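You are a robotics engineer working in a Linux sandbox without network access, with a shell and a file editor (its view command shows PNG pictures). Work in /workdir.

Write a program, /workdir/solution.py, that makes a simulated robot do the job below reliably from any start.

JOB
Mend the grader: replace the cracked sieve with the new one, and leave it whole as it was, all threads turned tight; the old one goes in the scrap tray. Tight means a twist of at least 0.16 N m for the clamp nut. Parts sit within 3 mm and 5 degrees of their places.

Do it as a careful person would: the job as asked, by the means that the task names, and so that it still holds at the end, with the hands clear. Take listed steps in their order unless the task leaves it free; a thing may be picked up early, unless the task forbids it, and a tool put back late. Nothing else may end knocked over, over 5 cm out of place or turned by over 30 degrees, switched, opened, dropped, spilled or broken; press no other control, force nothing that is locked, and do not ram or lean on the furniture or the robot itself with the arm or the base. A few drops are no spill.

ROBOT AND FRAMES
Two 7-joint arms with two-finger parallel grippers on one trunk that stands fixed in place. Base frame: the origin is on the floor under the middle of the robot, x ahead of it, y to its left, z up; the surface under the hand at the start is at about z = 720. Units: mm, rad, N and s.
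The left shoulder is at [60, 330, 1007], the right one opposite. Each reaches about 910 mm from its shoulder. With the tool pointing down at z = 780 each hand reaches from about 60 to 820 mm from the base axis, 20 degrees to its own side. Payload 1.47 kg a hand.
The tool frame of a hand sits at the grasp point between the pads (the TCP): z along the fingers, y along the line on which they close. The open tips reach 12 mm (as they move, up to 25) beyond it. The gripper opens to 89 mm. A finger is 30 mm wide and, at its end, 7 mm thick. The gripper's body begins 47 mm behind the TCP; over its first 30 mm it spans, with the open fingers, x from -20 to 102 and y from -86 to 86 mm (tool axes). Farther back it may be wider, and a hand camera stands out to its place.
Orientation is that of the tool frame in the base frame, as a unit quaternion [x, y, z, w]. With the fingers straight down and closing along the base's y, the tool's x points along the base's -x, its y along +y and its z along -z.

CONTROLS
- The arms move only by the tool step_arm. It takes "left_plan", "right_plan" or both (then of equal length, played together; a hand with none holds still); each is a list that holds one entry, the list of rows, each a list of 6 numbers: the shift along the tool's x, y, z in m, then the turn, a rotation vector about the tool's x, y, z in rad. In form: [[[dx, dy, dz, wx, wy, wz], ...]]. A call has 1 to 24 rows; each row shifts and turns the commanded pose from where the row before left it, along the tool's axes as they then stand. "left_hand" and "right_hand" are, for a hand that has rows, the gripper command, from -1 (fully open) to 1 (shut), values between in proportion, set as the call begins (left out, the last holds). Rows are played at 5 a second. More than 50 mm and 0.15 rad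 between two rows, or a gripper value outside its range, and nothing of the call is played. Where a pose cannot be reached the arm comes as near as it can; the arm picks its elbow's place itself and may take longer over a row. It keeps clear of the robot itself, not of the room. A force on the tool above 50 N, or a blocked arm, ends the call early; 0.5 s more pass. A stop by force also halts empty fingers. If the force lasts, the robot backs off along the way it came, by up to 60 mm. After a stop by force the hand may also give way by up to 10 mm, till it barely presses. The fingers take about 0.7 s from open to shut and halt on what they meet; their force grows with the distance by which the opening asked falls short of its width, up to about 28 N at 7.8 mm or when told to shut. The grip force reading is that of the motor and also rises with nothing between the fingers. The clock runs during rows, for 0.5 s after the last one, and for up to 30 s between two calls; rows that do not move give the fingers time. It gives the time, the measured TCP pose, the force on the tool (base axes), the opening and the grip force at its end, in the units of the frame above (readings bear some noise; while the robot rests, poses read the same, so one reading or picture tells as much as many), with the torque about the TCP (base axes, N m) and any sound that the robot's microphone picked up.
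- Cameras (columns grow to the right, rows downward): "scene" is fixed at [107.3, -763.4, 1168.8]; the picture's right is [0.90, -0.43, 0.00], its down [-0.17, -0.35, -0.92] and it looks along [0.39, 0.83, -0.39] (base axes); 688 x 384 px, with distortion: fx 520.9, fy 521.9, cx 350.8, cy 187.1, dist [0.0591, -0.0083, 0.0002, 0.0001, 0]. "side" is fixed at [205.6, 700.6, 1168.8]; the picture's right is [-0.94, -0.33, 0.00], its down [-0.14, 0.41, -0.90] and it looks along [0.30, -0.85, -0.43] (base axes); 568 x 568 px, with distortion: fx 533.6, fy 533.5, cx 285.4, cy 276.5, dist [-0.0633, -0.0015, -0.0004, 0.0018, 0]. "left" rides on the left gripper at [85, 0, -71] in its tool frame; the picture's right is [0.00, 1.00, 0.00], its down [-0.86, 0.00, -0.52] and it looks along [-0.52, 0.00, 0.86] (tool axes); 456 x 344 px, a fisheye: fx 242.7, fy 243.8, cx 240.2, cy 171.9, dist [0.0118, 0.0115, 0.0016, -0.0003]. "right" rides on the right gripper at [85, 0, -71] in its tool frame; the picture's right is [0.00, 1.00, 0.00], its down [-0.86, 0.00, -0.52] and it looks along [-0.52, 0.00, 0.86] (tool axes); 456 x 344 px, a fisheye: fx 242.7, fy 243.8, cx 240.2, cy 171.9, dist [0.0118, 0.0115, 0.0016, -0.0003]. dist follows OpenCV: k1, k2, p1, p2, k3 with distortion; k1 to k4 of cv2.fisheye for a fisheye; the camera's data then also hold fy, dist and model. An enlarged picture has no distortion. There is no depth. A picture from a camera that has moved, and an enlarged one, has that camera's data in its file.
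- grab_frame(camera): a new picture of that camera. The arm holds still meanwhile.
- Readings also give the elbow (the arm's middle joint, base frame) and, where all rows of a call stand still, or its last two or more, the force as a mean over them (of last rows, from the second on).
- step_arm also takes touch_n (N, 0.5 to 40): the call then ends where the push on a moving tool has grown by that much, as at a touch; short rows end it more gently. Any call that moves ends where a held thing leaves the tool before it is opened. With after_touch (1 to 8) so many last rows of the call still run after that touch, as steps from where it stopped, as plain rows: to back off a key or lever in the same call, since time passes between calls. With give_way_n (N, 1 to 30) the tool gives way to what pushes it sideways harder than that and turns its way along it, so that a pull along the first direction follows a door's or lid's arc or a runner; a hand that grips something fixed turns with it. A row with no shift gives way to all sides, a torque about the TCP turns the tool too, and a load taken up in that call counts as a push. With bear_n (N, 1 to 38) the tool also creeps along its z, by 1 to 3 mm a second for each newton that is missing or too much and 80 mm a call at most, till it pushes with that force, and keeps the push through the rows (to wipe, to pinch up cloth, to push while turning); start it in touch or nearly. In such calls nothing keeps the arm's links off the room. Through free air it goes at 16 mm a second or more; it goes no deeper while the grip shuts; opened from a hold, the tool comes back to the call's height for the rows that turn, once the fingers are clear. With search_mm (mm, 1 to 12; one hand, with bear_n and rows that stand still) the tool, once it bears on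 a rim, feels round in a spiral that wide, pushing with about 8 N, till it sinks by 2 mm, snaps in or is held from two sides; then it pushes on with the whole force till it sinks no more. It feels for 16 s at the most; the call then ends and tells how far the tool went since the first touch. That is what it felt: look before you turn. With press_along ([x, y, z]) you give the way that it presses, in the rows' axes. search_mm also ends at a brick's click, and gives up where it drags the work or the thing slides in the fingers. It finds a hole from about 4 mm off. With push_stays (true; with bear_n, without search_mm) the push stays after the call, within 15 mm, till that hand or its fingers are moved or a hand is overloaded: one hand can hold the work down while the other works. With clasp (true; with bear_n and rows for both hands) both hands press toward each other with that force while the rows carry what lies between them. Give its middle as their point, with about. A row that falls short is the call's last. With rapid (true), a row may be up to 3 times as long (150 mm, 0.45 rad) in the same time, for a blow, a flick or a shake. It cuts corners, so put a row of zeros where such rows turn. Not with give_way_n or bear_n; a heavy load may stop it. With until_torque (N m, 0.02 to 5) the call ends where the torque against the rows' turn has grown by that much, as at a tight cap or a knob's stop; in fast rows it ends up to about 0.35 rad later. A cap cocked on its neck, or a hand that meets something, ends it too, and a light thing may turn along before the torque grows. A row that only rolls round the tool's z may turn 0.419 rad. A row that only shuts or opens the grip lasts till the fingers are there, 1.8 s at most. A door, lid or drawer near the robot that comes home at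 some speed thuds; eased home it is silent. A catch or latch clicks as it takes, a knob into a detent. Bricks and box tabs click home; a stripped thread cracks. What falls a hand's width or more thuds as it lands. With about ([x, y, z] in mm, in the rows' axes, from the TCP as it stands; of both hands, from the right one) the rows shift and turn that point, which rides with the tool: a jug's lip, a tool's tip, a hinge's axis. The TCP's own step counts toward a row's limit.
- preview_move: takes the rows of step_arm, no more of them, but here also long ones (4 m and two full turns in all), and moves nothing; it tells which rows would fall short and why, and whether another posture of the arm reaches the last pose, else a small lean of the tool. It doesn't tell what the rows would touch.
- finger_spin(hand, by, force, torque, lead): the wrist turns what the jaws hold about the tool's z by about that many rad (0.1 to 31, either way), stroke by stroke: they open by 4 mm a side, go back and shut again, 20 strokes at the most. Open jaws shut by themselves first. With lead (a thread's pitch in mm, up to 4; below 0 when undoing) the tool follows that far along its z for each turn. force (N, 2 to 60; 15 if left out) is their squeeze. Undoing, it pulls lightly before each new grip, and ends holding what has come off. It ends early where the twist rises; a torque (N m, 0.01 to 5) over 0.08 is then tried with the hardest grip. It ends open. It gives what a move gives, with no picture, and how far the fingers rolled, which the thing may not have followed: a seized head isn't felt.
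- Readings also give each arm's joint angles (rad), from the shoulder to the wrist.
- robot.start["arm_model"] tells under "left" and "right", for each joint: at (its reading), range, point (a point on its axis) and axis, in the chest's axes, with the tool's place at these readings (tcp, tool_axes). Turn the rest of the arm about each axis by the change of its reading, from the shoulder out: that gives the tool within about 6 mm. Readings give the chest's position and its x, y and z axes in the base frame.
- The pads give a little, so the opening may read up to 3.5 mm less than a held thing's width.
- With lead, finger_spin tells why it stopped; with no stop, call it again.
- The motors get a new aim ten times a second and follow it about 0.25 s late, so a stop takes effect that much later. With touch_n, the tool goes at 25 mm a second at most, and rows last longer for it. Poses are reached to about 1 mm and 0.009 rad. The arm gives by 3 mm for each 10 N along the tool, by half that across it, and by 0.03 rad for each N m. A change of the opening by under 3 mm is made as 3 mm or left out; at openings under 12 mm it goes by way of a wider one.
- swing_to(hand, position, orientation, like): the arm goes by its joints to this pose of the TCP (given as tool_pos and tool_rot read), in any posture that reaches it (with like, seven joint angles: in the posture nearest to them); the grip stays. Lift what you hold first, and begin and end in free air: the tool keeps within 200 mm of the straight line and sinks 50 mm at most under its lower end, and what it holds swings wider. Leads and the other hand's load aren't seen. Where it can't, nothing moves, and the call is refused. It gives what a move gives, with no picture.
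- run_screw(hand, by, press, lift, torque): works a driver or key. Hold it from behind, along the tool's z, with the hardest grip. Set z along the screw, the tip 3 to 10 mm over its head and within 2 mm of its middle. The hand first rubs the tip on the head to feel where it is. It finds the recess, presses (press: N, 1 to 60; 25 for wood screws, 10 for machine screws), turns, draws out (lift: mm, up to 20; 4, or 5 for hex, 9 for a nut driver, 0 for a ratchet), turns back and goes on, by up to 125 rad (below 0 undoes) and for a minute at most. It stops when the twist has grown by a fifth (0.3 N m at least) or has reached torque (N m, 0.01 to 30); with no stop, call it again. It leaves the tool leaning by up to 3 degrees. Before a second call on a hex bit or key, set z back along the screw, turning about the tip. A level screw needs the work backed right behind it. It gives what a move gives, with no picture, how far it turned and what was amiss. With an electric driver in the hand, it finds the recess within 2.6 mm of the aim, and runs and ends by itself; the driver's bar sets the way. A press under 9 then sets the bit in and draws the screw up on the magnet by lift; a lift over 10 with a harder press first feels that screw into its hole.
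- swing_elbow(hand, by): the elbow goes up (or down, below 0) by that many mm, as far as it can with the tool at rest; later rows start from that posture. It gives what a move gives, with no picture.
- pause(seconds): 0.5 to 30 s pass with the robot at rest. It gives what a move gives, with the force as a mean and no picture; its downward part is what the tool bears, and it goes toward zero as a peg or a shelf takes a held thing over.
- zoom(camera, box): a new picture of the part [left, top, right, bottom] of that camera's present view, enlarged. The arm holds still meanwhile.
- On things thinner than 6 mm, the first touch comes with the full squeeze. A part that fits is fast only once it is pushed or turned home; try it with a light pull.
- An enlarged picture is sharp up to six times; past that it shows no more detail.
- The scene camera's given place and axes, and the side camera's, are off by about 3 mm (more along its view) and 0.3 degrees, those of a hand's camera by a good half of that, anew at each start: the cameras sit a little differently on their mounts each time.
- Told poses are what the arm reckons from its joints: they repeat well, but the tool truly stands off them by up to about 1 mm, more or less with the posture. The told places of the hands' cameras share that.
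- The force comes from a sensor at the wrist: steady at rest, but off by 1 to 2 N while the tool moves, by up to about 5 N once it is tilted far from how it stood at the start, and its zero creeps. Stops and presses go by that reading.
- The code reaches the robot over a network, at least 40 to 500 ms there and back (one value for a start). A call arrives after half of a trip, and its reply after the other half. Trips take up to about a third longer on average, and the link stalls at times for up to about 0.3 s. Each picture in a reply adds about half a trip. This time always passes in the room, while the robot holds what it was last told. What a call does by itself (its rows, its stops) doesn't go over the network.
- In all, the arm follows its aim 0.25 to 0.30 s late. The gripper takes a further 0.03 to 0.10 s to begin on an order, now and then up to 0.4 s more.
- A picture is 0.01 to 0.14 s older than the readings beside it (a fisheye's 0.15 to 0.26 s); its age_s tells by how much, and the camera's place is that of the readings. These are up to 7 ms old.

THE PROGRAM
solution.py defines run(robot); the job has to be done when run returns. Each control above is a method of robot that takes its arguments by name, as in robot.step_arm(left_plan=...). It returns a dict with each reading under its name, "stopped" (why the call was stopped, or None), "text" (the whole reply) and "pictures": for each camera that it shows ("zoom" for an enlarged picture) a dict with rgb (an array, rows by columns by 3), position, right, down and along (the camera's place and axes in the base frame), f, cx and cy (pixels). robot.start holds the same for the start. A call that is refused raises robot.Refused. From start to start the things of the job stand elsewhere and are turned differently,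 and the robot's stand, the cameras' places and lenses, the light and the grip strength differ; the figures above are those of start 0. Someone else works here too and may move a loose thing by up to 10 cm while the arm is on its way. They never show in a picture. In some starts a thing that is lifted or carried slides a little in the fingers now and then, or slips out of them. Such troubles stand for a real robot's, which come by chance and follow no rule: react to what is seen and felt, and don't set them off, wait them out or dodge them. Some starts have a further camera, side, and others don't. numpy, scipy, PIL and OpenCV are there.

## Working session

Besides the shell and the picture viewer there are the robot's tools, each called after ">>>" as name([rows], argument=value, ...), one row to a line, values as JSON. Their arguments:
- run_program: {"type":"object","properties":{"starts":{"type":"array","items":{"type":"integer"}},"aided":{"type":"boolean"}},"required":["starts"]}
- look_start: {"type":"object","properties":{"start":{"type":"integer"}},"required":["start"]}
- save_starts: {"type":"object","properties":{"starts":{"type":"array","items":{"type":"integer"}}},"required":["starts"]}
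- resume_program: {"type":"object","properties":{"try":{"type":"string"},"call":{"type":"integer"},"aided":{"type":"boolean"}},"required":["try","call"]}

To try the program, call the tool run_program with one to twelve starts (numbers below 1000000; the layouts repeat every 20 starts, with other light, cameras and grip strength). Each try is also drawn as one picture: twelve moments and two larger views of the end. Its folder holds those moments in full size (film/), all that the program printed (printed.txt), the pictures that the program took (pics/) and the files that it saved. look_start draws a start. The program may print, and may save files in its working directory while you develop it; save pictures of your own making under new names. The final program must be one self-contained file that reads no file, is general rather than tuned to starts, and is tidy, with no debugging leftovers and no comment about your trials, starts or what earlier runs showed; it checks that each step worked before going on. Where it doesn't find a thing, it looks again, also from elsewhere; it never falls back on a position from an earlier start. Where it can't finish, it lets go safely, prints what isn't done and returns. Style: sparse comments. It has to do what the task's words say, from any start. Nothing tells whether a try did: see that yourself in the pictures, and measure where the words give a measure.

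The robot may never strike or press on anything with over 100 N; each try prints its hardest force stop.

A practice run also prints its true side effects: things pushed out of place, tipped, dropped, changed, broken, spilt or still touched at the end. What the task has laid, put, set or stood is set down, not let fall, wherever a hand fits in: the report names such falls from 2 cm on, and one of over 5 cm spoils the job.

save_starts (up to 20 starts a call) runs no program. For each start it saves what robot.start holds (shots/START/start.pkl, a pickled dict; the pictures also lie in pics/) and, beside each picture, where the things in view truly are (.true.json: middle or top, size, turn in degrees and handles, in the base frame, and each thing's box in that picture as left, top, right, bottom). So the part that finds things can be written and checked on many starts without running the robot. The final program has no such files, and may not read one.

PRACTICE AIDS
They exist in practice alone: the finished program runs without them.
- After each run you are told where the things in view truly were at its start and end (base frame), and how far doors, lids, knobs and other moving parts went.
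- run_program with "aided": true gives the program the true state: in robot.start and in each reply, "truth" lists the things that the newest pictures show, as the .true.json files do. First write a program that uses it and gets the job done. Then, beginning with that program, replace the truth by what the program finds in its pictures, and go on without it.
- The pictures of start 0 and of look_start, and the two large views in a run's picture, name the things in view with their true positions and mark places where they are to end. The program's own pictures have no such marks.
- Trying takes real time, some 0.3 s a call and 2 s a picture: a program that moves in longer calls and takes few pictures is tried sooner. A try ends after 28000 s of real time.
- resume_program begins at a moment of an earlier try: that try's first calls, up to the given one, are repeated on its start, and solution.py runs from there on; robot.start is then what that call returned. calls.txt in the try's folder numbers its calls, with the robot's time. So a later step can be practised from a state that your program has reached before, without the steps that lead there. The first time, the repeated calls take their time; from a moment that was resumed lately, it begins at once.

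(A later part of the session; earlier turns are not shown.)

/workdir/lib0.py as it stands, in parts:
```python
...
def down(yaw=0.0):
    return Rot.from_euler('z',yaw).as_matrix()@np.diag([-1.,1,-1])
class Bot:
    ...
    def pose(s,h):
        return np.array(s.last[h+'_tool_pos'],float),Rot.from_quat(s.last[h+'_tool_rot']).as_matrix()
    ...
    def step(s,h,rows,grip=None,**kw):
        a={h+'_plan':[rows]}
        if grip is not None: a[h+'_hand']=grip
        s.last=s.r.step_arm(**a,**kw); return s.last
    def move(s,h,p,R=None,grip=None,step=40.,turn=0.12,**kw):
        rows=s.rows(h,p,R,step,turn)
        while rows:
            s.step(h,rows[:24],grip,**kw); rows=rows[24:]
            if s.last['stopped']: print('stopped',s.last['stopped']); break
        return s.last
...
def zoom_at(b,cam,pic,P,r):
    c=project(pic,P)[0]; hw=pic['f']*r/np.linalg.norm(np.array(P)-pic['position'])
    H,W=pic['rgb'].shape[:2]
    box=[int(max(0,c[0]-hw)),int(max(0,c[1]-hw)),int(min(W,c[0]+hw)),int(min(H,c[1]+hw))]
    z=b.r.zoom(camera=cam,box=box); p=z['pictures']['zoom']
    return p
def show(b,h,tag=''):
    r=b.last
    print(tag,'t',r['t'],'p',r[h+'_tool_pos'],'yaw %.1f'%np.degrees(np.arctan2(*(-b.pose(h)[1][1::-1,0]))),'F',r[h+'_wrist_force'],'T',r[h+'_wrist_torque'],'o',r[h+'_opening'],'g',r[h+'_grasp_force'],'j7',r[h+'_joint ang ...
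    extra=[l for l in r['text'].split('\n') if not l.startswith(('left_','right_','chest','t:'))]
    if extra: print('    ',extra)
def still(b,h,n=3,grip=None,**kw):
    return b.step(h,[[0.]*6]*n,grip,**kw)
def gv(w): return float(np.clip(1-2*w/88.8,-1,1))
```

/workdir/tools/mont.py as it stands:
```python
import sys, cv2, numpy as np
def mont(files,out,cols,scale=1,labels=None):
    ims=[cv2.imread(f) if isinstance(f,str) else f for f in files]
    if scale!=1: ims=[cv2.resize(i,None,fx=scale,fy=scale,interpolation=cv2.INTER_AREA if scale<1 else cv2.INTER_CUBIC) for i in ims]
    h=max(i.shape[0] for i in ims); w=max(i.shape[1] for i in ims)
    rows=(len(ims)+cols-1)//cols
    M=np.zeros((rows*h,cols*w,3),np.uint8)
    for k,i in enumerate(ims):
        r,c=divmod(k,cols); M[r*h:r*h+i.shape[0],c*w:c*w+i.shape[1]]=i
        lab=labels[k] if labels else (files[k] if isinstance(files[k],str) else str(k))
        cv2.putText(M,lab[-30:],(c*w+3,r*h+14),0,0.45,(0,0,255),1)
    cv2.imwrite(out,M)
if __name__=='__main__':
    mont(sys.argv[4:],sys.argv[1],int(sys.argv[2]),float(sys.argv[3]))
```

View /workdir/view/a.png

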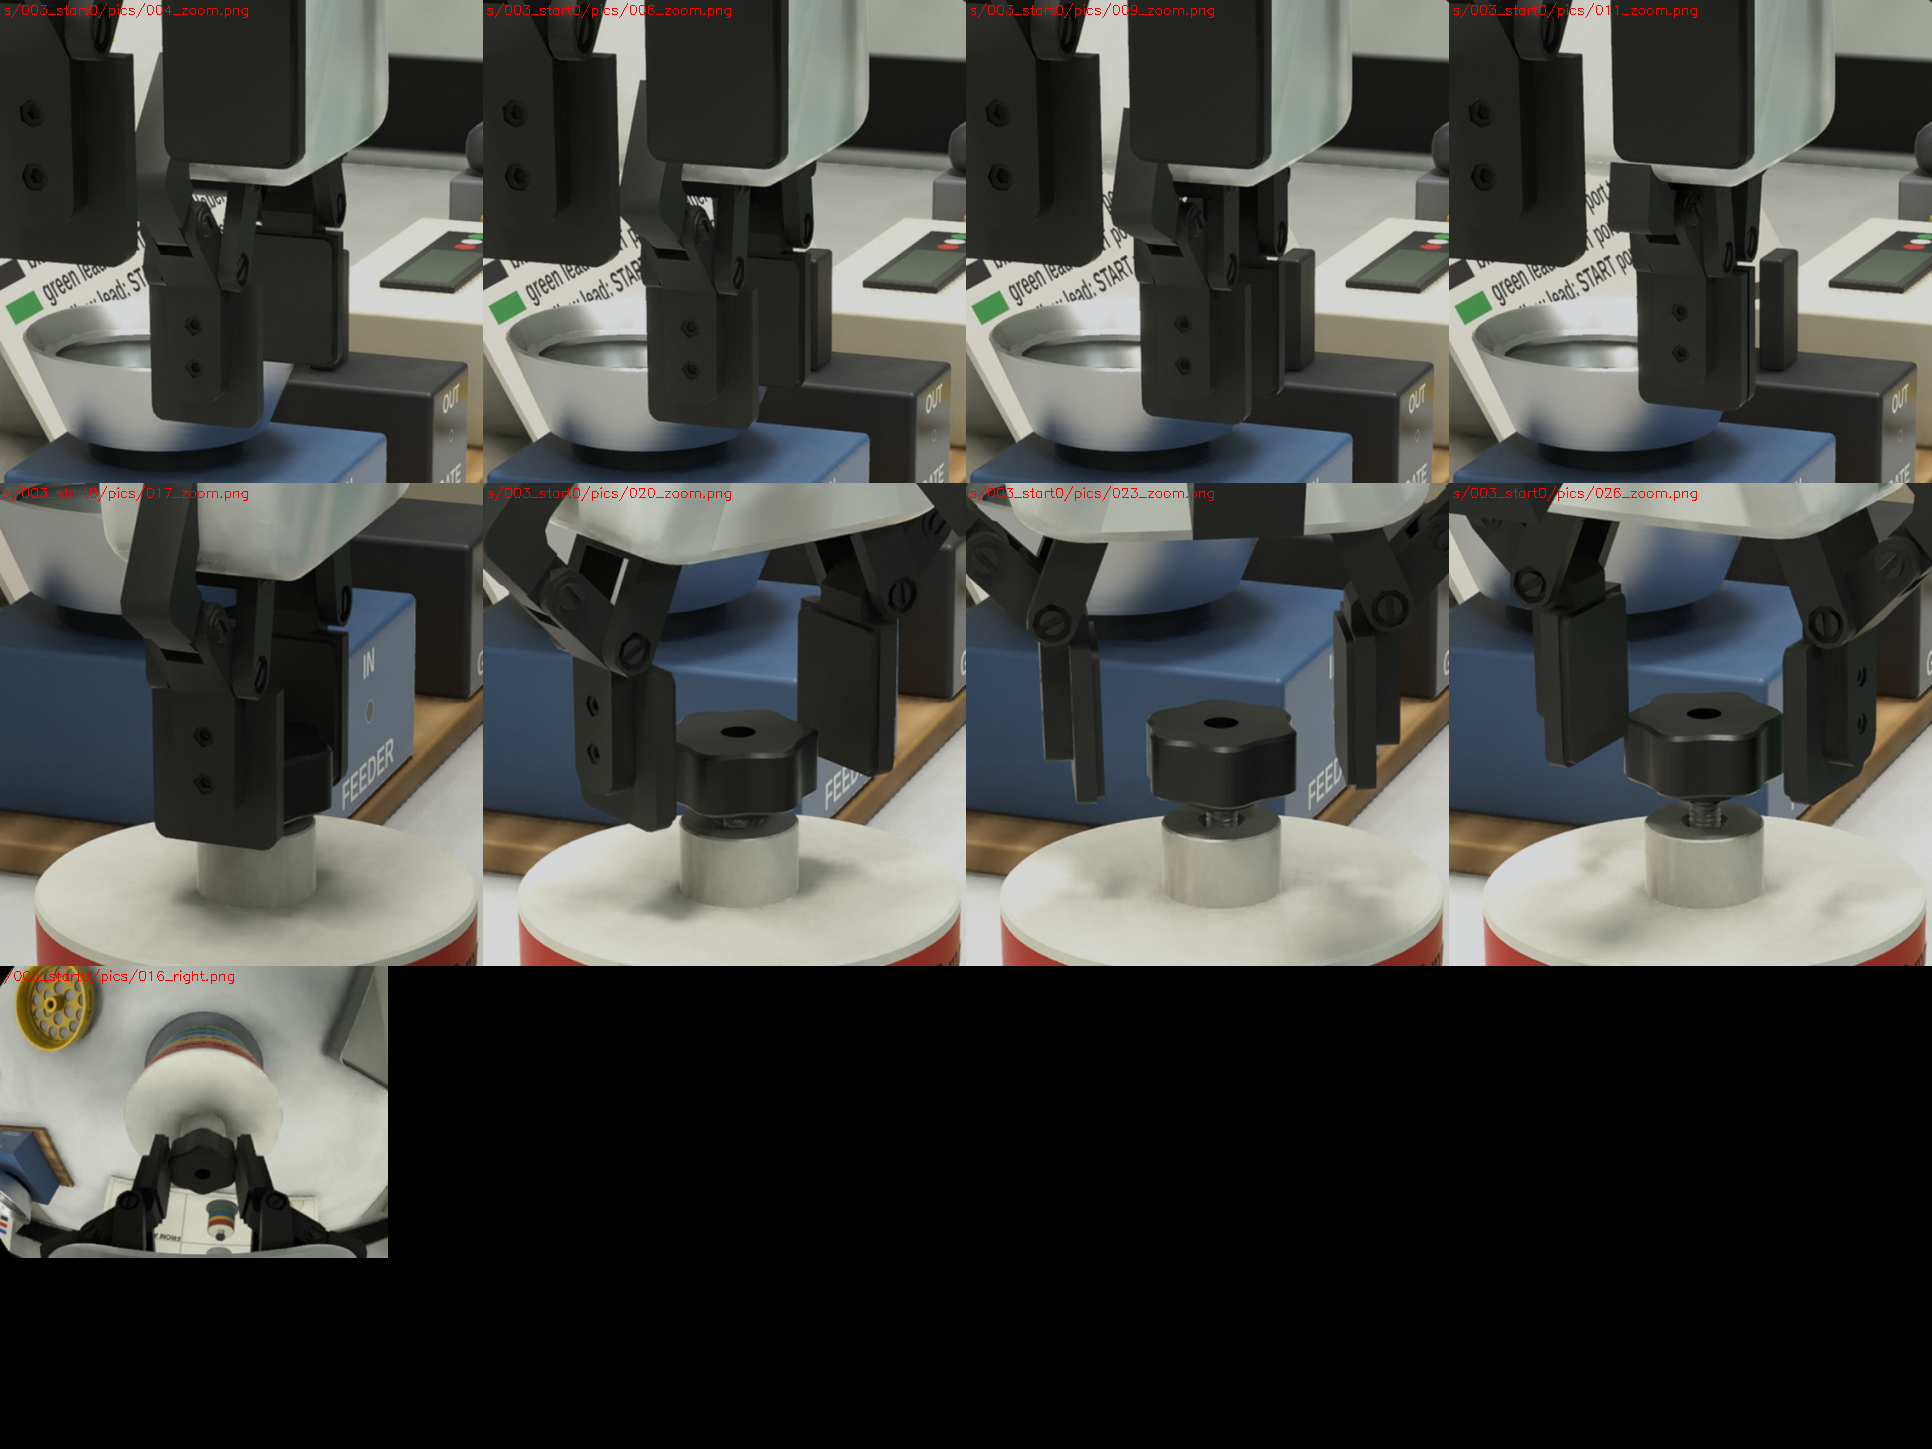

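```bash
cd /workdir; cat runs/003_start0/calls.txt | tail -8; ls -la --time-style=full-iso runs/003_start0 runs/003_start0/pics | cut -c30-120| head -60 | tail -32
cat lib0.py > solution.py; cat >> solution.py <<'E'
def run(robot):
    b=Bot(robot); h='right'
    G=np.array([507,-100,0.])
    ps=robot.grab_frame(camera='side'); b.last=ps if 'right_tool_pos' in ps else b.last; ps=ps['pictures']['side']
    b.last=robot.pause(seconds=0.5)
    b.last=robot.finger_spin(hand=h,by=-31,lead=-1.25,torque=0.5); show(b,h,'spin')
    zoom_at(b,'side',ps,G+[0,0,880],60)
    p,R=b.pose(h)
    b.move(h,p+[0,0,40]); show(b,h)
    robot.grab_frame(camera='right')
    zoom_at(b,'side',ps,G+[0,0,880],60)
    b.move(h,[380,-100,940],down()); show(b,h)
    b.move(h,[380,-100,760],down()); show(b,h)
    b.move(h,[380,-100,735],down(),touch_n=3); show(b,h)
    still(b,h,4,gv(60)); show(b,h)
    b.move(h,[380,-100,940],down()); show(b,h)
    p=robot.grab_frame(camera='right')['pictures']['right']
    zoom_at(b,'right',p,G+[0,0,860],25)
    print([t for t in b.last['truth']])
E
```

```text
13 19.9 s grab_frame
14 20.3 s zoom
15 83.8 s finger_spin
16 84.0 s zoom
17 145.7 s finger_spin
18 146.0 s zoom
19 211.3 s finger_spin
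20 211.6 s zoom
381 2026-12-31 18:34:04.650573909 +0000 solution.py



96 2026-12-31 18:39:26.612489758 +0000 .
96 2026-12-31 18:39:37.478678449 +0000 ..
71 1970-01-01 00:00:00.000000000 +0000 000_left.json
09 1970-01-01 00:00:00.000000000 +0000 000_left.png
71 1970-01-01 00:00:00.000000000 +0000 000_right.json
85 1970-01-01 00:00:00.000000000 +0000 000_right.png
74 1970-01-01 00:00:00.000000000 +0000 000_scene.json
00 1970-01-01 00:00:00.000000000 +0000 000_scene.png
75 1970-01-01 00:00:00.000000000 +0000 000_side.json
51 1970-01-01 00:00:00.000000000 +0000 000_side.png
98 1970-01-01 00:00:00.000000000 +0000 004_zoom.json
60 1970-01-01 00:00:00.000000000 +0000 004_zoom.png
98 1970-01-01 00:00:00.000000000 +0000 006_zoom.json
27 1970-01-01 00:00:00.000000000 +0000 006_zoom.png
98 1970-01-01 00:00:00.000000000 +0000 009_zoom.json
32 1970-01-01 00:00:00.000000000 +0000 009_zoom.png
98 1970-01-01 00:00:00.000000000 +0000 011_zoom.json
57 1970-01-01 00:00:00.000000000 +0000 011_zoom.png
71 1970-01-01 00:00:00.000000000 +0000 016_right.json
49 1970-01-01 00:00:00.000000000 +0000 016_right.png
97 1970-01-01 00:00:00.000000000 +0000 017_zoom.json
73 1970-01-01 00:00:00.000000000 +0000 017_zoom.png
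97 1970-01-01 00:00:00.000000000 +0000 020_zoom.json
78 1970-01-01 00:00:00.000000000 +0000 020_zoom.png
96 1970-01-01 00:00:00.000000000 +0000 023_zoom.json
52 1970-01-01 00:00:00.000000000 +0000 023_zoom.png
97 1970-01-01 00:00:00.000000000 +0000 026_zoom.json
06 1970-01-01 00:00:00.000000000 +0000 026_zoom.png
```

>>> resume_program(try="runs/003_start0", call=20, aided=true)

```text
start 0: the program ran to its end; ended at 245 s after 14 calls; force stops 0; side effects: none; picture: runs/004_start0/film.png
truly, at the start (base frame, mm): green sieve middle [507.0, -100.0, 759.0], turned -90.0 degrees; blue sieve middle [507.0, -100.0, 780.0], turned -90.0 degrees; new sieve middle [407.0, -279.0, 733.0], turned 169.0 degrees; red sieve middle [507.0, -100.0, 822.0], turned -90.0 degrees; grader lid middle [507.0, -100.0, 844.0], turned -90.0 degrees; clamp nut middle [507.0, -100.0, 869.0], turned -90.0 degrees; cracked sieve middle [507.0, -100.0, 801.0], turned -90.0 degrees; scrap tray top [424.0, 149.0, 724.0], turned -106.0 degrees; scrap tray middle [424.0, 149.0, 737.0], turned -106.0 degrees; spindle middle [597.0, 325.0, 765.0], turned -90.0 degrees; grader base middle [507.0, -100.0, 795.0], turned -90.0 degrees; thumb nut middle [447.0, 330.0, 728.0], turned -90.0 degrees; red plug middle [394.0, -446.0, 726.0], turned 0.0 degrees; blue plug middle [488.0, -474.0, 726.0], turned 0.0 degrees; die block middle [597.0, 365.0, 738.0], turned -90.0 degrees; thumb nut middle [447.0, 410.0, 728.0], turned -90.0 degrees
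truly, at the end (base frame, mm): green sieve middle [507.0, -100.0, 759.0], turned -90.0 degrees; blue sieve middle [507.0, -99.0, 780.0], turned -90.0 degrees; new sieve middle [407.0, -279.0, 733.0], turned 169.0 degrees; red sieve middle [507.0, -99.0, 822.0], turned -90.0 degrees; grader lid middle [507.0, -99.0, 844.0], turned -90.0 degrees; clamp nut middle [382.0, -99.0, 730.0], turned 91.0 degrees; cracked sieve middle [507.0, -99.0, 801.0], turned -90.0 degrees; scrap tray top [424.0, 149.0, 724.0], turned -106.0 degrees; grader base middle [507.0, -100.0, 795.0], turned -90.0 degrees; scrap tray middle [424.0, 149.0, 737.0], turned -106.0 degrees; spindle middle [597.0, 325.0, 765.0], turned -90.0 degrees; thumb nut middle [447.0, 330.0, 728.0], turned -90.0 degrees; red plug middle [394.0, -446.0, 726.0], turned 0.0 degrees; die block middle [597.0, 365.0, 738.0], turned -90.0 degrees; thumb nut middle [447.0, 410.0, 728.0], turned -90.0 degrees; cup die middle [597.0, 410.0, 756.0], turned -90.0 degrees
 g 0.0 j7 -2.318 stop None
     ["right joints allow a turn about the tool's z of: [6.283, -1.396]"]
 t 244.3 p [378.6, -99.6, 939.4] yaw -0.1 F [-0.3, -0.3, -0.4] T [0.04, -0.04, -0.01] o 60.0 g 0.0 j7 -2.634 stop None
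     ["right joints allow a turn about the tool's z of: [6.283, -0.524]"]
[{'name': 'green sieve', 'centre': [507.0, -100.0, 759.0], 'size': [112.0, 112.0, 27.0], 'yaw': -90.0, 'tilt': 0, 'foot_top_z': [746.0, 773.0]}, {'name': 'blue sieve', 'centre': [507.0, -99.0, 780.0], 'size': [112.0, 112.0, 27.0], 'yaw': -90.0, 'tilt': 0, 'foot_top_z': [767.0, 794.0]}, {'name': 'new sieve', 'centre': [407.0, -279.0, 733.0], 'size': [112.0, 112.0, 27.0], 'yaw': 169.0, 'tilt': 0, 'foot_top_z': [720.0, 747.0]}, {'name': 'red sieve', 'centre': [507.0, -99.0, 822.0], 'size': [112.0, 112.0, 27.0], 'yaw': -90.0, 'tilt': 0, 'foot_top_z': [809.0, 836.0]}, {'name': 'grader lid', 'centre': [507.0, -99.0, 844.0], 'size': [112.0, 112.0, 28.0], 'yaw': -90.0, 'tilt': 0, 'foot_top_z': [830.0, 858.0]}, {'name': 'clamp nut', 'centre': [382.0, -99.0, 730.0], 'size': [40.0, 40.0, 20.0], 'yaw': 91.0, 'tilt': 0, 'foot_top_z': [720.0, 740.0]}, {'name': 'cracked sieve', 'centre': [507.0, -99.0, 801.0], 'size': [112.0, 112.0, 27.0], 'yaw': -90.0, 'tilt': 0, 'foot_top_z': [788.0, 815.0]}, {'name': 'scrap tray', 'top': [424.0, 149.0, 724.0], 'size': [150.0, 150.0], 'yaw': -106.0}, {'name': 'grader base', 'centre': [507.0, -100.0, 795.0], 'size': [140.0, 140.0, 150.0], 'yaw': -90.0, 'tilt': 0, 'foot_top_z': [720.0, 870.0]}, {'name': 'scrap tray', 'centre': [424.0, 149.0, 737.0], 'size': [160.0, 160.0, 35.0], 'yaw': -106.0, 'tilt': 0, 'foot_top_z': [720.0, 755.0]}, {'name': 'spindle', 'centre': [597.0, 325.0, 765.0], 'size': [50.0, 43.0, 83.0], 'yaw': -90.0, 'tilt': 0, 'foot_top_z': [724.0, 807.0]}, {'name': 'thumb nut', 'centre': [447.0, 330.0, 728.0], 'size': [28.0, 28.0, 16.0], 'yaw': -90.0, 'tilt': 0, 'foot_top_z': [720.0, 736.0]}, {'name': 'red plug', 'centre': [394.0, -446.0, 726.0], 'size': [13.0, 12.0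, 72.0], 'yaw': 0.0, 'tilt': 90, 'foot_top_z': [720.0, 732.0]}, {'name': 'die block', 'centre': [597.0, 365.0, 738.0], 'size': [170.0, 50.0, 36.0], 'yaw': -90.0, 'tilt': 0, 'foot_top_z': [720.0, 756.0]}, {'name': 'thumb nut', 'centre': [447.0, 410.0, 728.0], 'size': [28.0, 28.0, 16.0], 'yaw': -90.0, 'tilt': 0, 'foot_top_z': [720.0, 736.0]}, {'name': 'cup die', 'centre': [597.0, 410.0, 756.0], 'size': [28.0, 28.0, 27.0], 'yaw': -90.0, 'tilt': 0, 'foot_top_z': [743.0, 770.0]}]
```

```bash
cd /workdir; ls runs
```

```text
002_start0
003_start0
004_start0
```

```bash
cd /workdir; sed -i "s/'left_','right_','chest','t:'/'left_','right_','chest','t:','left joints allow','right joints allow'/" lib0.py; cat runs/004_start0/printed.txt | grep -v "^\[\|joints allow" | cut -c1-220 | head -22; ls runs/004_start0/pics; python3 tools/mont.py view/a.png 3 0.8 $(ls runs/004_start0/pics/*.png | tail -5)
```

```text
spin t 232.8 p [506.3, -99.8, 898.5] yaw 2.8 F [0.0, -0.2, -0.9] T [0.04, 0.01, 0.0] o 40.0 g 28.0 j7 -2.655 stop it has come off its thread and is still held
     ['fingers rolled: -4.887', 'strokes: 3', 'stopped: it has come off its thread and is still held']
 t 234.4 p [506.5, -99.6, 939.2] yaw 2.8 F [-0.2, 0.3, -0.8] T [-0.03, -0.03, 0.01] o 40.0 g 27.9 j7 -2.672 stop None
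 t 237.0 p [380.0, -100.7, 939.0] yaw 0.1 F [0.0, -0.1, -0.6] T [0.02, -0.01, -0.01] o 40.0 g 28.3 j7 -2.63 stop None
 t 238.8 p [381.3, -98.0, 760.0] yaw -0.0 F [-0.1, 0.3, -0.6] T [-0.03, -0.02, 0.0] o 40.0 g 28.4 j7 -2.353 stop None
stopped stopped in row 1 (right hand): the force on the tool changed by as much as was asked; the commanded pose now lies on the row's line, as far along as the tool got
 t 240.6 p [381.1, -99.2, 747.2] yaw -0.1 F [-0.8, -0.3, 0.5] T [0.0, -0.09, 0.0] o 40.0 g 27.9 j7 -2.316 stop stopped in row 1 (right hand): the force on the tool changed by as much as was asked; the commanded pose now 
 t 242.4 p [380.7, -100.0, 747.3] yaw -0.1 F [-0.3, 0.0, 0.2] T [0.0, -0.05, 0.0] o 60.0 g 0.0 j7 -2.318 stop None
 t 244.3 p [378.6, -99.6, 939.4] yaw -0.1 F [-0.3, -0.3, -0.4] T [0.04, -0.04, -0.01] o 60.0 g 0.0 j7 -2.634 stop None
027_zoom.json
027_zoom.png
028_side.json
028_side.png
032_zoom.json
032_zoom.png
034_right.json
034_right.png
035_zoom.json
035_zoom.png
041_right.json
041_right.png
042_zoom.json
042_zoom.png
```

View /workdir/view/a.png

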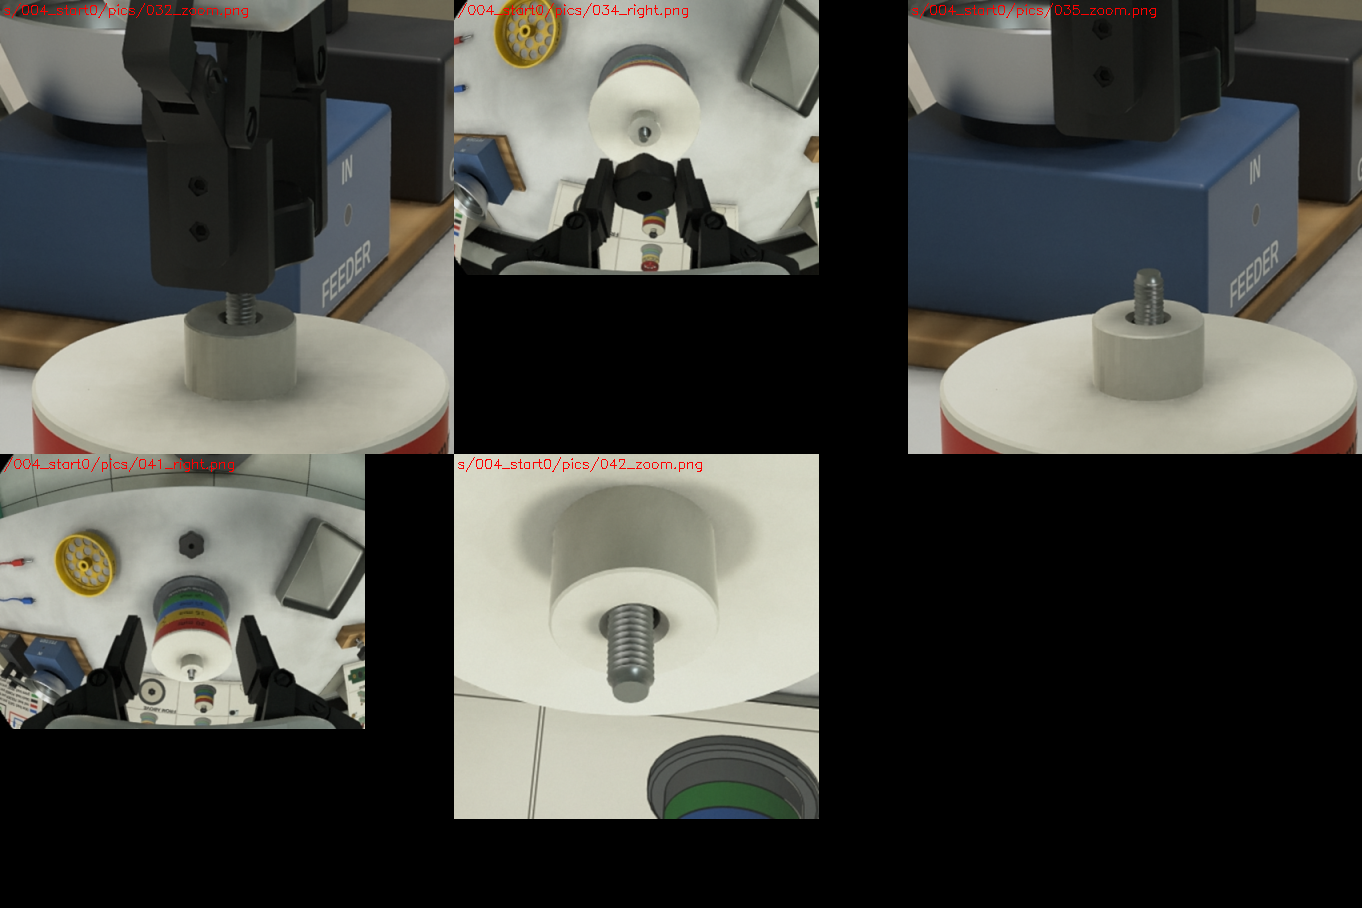

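```bash
cd /workdir; tail -3 runs/004_start0/calls.txt
cat lib0.py > solution.py; cat >> solution.py <<'E'
def tr(b,names):
    print('   truth',[(t['name'],t['centre'],t['yaw'],t['tilt']) for t in b.last.get('truth',[]) if t['name'] in names and 'centre' in t])
def run(robot):
    b=Bot(robot); h='right'; b.last=robot.pause(seconds=0.5)
    G=np.array([507,-100,0.]); R=down(-0.5)
    b.move(h,G+[0,0,930],R); show(b,h)
    for i in range(3):
        b.move(h,G+[0,0,930],R); show(b,h,'corr')
    still(b,h,2); show(b,h,'still')
    p0,R0=b.pose(h); c=np.zeros(3)
    for d in [[.3,0,0],[.3,0,0],[.3,0,0],[-.3,0,0],[-.3,0,0],[-.3,0,0],[0,.5,0],[0,.5,0],[0,-1,0],[0,0,10],[0,0,-10],[0,0,30],[0,0,-30]]:
        b.step(h,[[*(np.array(d)/1000),0,0,0]]); c+=d
        p,R1=b.pose(h)
        print(c,np.round(R0.T@(p-p0)-c,2),np.round(Rot.from_matrix(R0.T@R1).as_rotvec(),4))
    b.move(h,G+[0,0,866],R); b.move(h,G+[0,0,866],R); show(b,h)
    still(b,h,4,1); show(b,h,'lid')
    robot.grab_frame(camera='right')
    b.move(h,G+[0,0,930],R); show(b,h)
    robot.grab_frame(camera='right')
    A=np.array([590,-250,0.])
    b.move(h,A+[0,0,930],R); b.move(h,A+[0,0,770],R); b.move(h,A+[0,0,745],R,touch_n=3); show(b,h)
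    still(b,h,3,gv(55)); b.move(h,A+[0,0,810],R)
    p=robot.grab_frame(camera='right')['pictures']['right']
    zoom_at(b,'right',p,A+[0,0,730],70)
    b.move(h,A+[0,0,930],R); b.move(h,G+[0,0,930],R); b.move(h,G+[0,0,910],R)
    p=robot.grab_frame(camera='right')['pictures']['right']
    zoom_at(b,'right',p,G+[0,0,835],70)
    still(b,h,3,gv(40))
    b.move(h,G+[0,0,850],R); b.move(h,G+[0,0,842],R); show(b,h)
    still(b,h,4,1); show(b,h,'red')
    robot.grab_frame(camera='right')
    b.move(h,G+[0,0,930],R); show(b,h)
    robot.grab_frame(camera='right')
    A=np.array([640,30,0.])
    b.move(h,A+[0,0,930],R); b.move(h,A+[0,0,770],R); b.move(h,A+[0,0,745],R,touch_n=3); show(b,h)
    still(b,h,3,gv(40)); b.move(h,A+[0,0,930],R); b.move(h,G+[0,0,930],R); b.move(h,G+[0,0,905],R)
    p=robot.grab_frame(camera='right')['pictures']['right']
    zoom_at(b,'right',p,G+[0,0,815],70)
    b.move(h,G+[0,0,840],R); b.move(h,G+[0,0,835],R); show(b,h)
    b.move(h,G+[0,0,817],R,touch_n=2); show(b,h,'palm')
    ps=robot.grab_frame(camera='side')['pictures']['side']
    zoom_at(b,'side',ps,G+[0,0,840],70)
    ps=robot.grab_frame(camera='scene')['pictures']['scene']
    zoom_at(b,'scene',ps,G+[0,0,840],60)
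E
```

```text
32 244.3 s step_arm
33 244.6 s grab_frame
34 245.1 s zoom
```

>>> resume_program(try="runs/004_start0", call=34, aided=true)

```text
start 0: the program ran to its end; ended at 317 s after 60 calls; force stops 0; side effects: grader base is still touched; picture: runs/005_start0/film.png
truly, at the start (base frame, mm): green sieve middle [507.0, -100.0, 759.0], turned -90.0 degrees; blue sieve middle [507.0, -100.0, 780.0], turned -90.0 degrees; new sieve middle [407.0, -279.0, 733.0], turned 169.0 degrees; red sieve middle [507.0, -100.0, 822.0], turned -90.0 degrees; grader lid middle [507.0, -100.0, 844.0], turned -90.0 degrees; clamp nut middle [507.0, -100.0, 869.0], turned -90.0 degrees; cracked sieve middle [507.0, -100.0, 801.0], turned -90.0 degrees; scrap tray top [424.0, 149.0, 724.0], turned -106.0 degrees; scrap tray middle [424.0, 149.0, 737.0], turned -106.0 degrees; spindle middle [597.0, 325.0, 765.0], turned -90.0 degrees; grader base middle [507.0, -100.0, 795.0], turned -90.0 degrees; thumb nut middle [447.0, 330.0, 728.0], turned -90.0 degrees; red plug middle [394.0, -446.0, 726.0], turned 0.0 degrees; blue plug middle [488.0, -474.0, 726.0], turned 0.0 degrees; die block middle [597.0, 365.0, 738.0], turned -90.0 degrees; thumb nut middle [447.0, 410.0, 728.0], turned -90.0 degrees
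truly, at the end (base frame, mm): green sieve middle [507.0, -100.0, 759.0], turned -90.0 degrees; blue sieve middle [507.0, -99.0, 780.0], turned -90.0 degrees; new sieve middle [407.0, -279.0, 733.0], turned 169.0 degrees; red sieve middle [639.0, 31.0, 733.0], turned -94.0 degrees; grader lid middle [589.0, -249.0, 734.0], turned -90.0 degrees; clamp nut middle [382.0, -99.0, 730.0], turned 91.0 degrees; cracked sieve middle [507.0, -100.0, 801.0], turned -90.0 degrees; scrap tray top [424.0, 149.0, 724.0], turned -106.0 degrees; grader base middle [507.0, -100.0, 795.0], turned -90.0 degrees; scrap tray middle [424.0, 149.0, 737.0], turned -106.0 degrees; leaflet middle [830.0, -81.0, 853.0], turned -100.0 degrees; spindle middle [597.0, 325.0, 765.0], turned -90.0 degrees; thumb nut middle [447.0, 330.0, 728.0], turned -90.0 degrees; red plug middle [394.0, -446.0, 726.0], turned 0.0 degrees; blue plug middle [488.0, -474.0, 726.0], turned 0.0 degrees; die block middle [597.0, 365.0, 738.0], turned -90.0 degrees
.06, -0.02, -0.01] o 29.6 g 28.0 j7 -2.059 stop None
 t 272.8 p [506.4, -100.2, 929.9] yaw -28.6 F [0.1, -0.3, -1.2] T [0.05, 0.01, 0.01] o 29.6 g 27.8 j7 -2.105 stop None
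stopped stopped in row 1 (right hand): the force on the tool changed by as much as was asked; the commanded pose now lies on the row's line, as far along as the tool got
 t 278.7 p [589.6, -249.7, 756.1] yaw -28.7 F [-0.3, -0.5, 0.0] T [0.09, -0.03, 0.0] o 29.6 g 27.6 j7 -2.33 stop stopped in row 1 (right hand): the force on the tool changed by as much as was asked; the commanded pose now lies on the row's line, as far along as the tool got
     ["stopped in row 1 (right hand): the force on the tool changed by as much as was asked; the commanded pose now lies on the row's line, as far along as the tool got"]
 t 291.6 p [507.7, -101.1, 842.1] yaw -28.4 F [-0.4, -0.1, -0.4] T [0.03, -0.06, 0.0] o 40.0 g 0.1 j7 -2.042 stop None
red t 293.7 p [507.5, -101.0, 842.0] yaw -28.4 F [-0.2, -0.2, -0.4] T [0.03, -0.01, 0.0] o 19.2 g 28.0 j7 -2.042 stop None
 t 295.8 p [507.1, -99.5, 930.3] yaw -28.9 F [0.0, -0.1, -1.0] T [0.03, -0.01, -0.01] o 18.9 g 27.8 j7 -2.096 stop None
stopped stopped in row 1 (right hand): the force on the tool changed by as much as was asked; the commanded pose now lies on the row's line, as far along as the tool got
 t 301.8 p [640.2, 30.9, 753.1] yaw -28.4 F [0.0, -0.3, 0.0] T [0.08, -0.02, 0.0] o 18.9 g 27.7 j7 -1.916 stop stopped in row 1 (right hand): the force on the tool changed by as much as was asked; the commanded pose now lies on the row's line, as far along as the tool got
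     ["stopped in row 1 (right hand): the force on the tool changed by as much as was asked; the commanded pose now lies on the row's line, as far along as the tool got"]
 t 313.2 p [507.2, -100.6, 835.2] yaw -29.0 F [0.1, -0.2, 0.0] T [0.04, 0.01, 0.0] o 40.0 g 0.0 j7 -2.011 stop None
stopped stopped in row 1 (right hand): the force on the tool changed by as much as was asked; the commanded pose now lies on the row's line, as far along as the tool got
palm t 314.8 p [506.8, -100.1, 824.1] yaw -28.7 F [-0.1, -0.7, 0.7] T [0.09, 0.0, -0.01] o 40.0 g 0.1 j7 -2.011 stop stopped in row 1 (right hand): the force on the tool changed by as much as was asked; the commanded pose now lies on the row's line, as far along as the tool got
     ["stopped in row 1 (right hand): the force on the tool changed by as much as was asked; the commanded pose now lies on the row's line, as far along as the tool got"]
```

```bash
cd /workdir; cat runs/005_start0/printed.txt | cut -c1-140 | head -21;  python3 tools/mont.py view/a.png 4 1 $(ls runs/005_start0/pics/*.png | tail -14 | grep -v "side\|scene")
```

```text
 t 248.4 p [508.0, -100.3, 930.2] yaw -28.7 F [-0.1, -0.1, -0.3] T [0.04, -0.02, 0.0] o 60.0 g 0.1 j7 -2.103 stop None
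corr t 249.4 p [506.7, -100.6, 930.3] yaw -28.6 F [0.1, 0.0, -0.6] T [0.0, 0.01, 0.0] o 60.0 g 0.0 j7 -2.105 stop None
corr t 250.4 p [507.0, -99.2, 930.5] yaw -28.6 F [-0.3, 0.0, -0.5] T [0.0, -0.04, 0.0] o 60.0 g 0.0 j7 -2.101 stop None
corr t 251.5 p [506.8, -100.7, 929.2] yaw -28.6 F [0.2, -0.4, -0.3] T [0.07, 0.03, 0.0] o 60.0 g 0.1 j7 -2.103 stop None
still t 252.7 p [506.8, -100.5, 929.3] yaw -28.6 F [0.2, -0.2, -0.4] T [0.03, 0.02, 0.0] o 60.0 g 0.0 j7 -2.103 stop None
[0.3 0.  0. ] [-0.3  0.   0. ] [0. 0. 0.]
[0.6 0.  0. ] [-0.6  0.   0. ] [0. 0. 0.]
[0.9 0.  0. ] [ 0.45  0.18 -0.1 ] [0. 0. 0.]
[0.6 0.  0. ] [ 0.61  0.14 -0.1 ] [0. 0. 0.]
[0.3 0.  0. ] [-0.16  0.04 -0.1 ] [0. 0. 0.]
[-1.11022302e-16  0.00000000e+00  0.00000000e+00] [ 0.27  0.08 -0.1 ] [0. 0. 0.]
[-1.11022302e-16  5.00000000e-01  0.00000000e+00] [ 0.22  0.52 -0.  ] [0. 0. 0.]
[-1.11022302e-16  1.00000000e+00  0.00000000e+00] [ 0.17 -0.07 -0.  ] [0. 0. 0.]
[-1.11022302e-16  0.00000000e+00  0.00000000e+00] [0.1  0.18 0.2 ] [0. 0. 0.]
[-1.11022302e-16  0.00000000e+00  1.00000000e+01] [-0.21  0.7  -0.2 ] [0. 0. 0.]
[-1.11022302e-16  0.00000000e+00  0.00000000e+00] [ 0.22 -0.01  0.2 ] [0. 0. 0.]
[-1.11022302e-16  0.00000000e+00  3.00000000e+01] [-0.05 -0.15  0.3 ] [ 0.0005  0.0019 -0.    ]
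[-1.11022302e-16  0.00000000e+00  0.00000000e+00] [-0.26  0.14 -0.5 ] [-0.      0.      0.0019]
 t 269.0 p [507.5, -100.6, 865.9] yaw -28.6 F [-0.2, -0.2, -0.7] T [0.03, -0.03, 0.0] o 60.0 g 0.0 j7 -2.059 stop None
lid t 271.1 p [507.4, -100.2, 866.1] yaw -28.6 F [-0.1, -0.2, -0.6] T [0.06, -0.02, -0.01] o 29.6 g 28.0 j7 -2.059 stop None
 t 272.8 p [506.4, -100.2, 929.9] yaw -28.6 F [0.1, -0.3, -1.2] T [0.05, 0.01, 0.01] o 29.6 g 27.8 j7 -2.105 stop None
```

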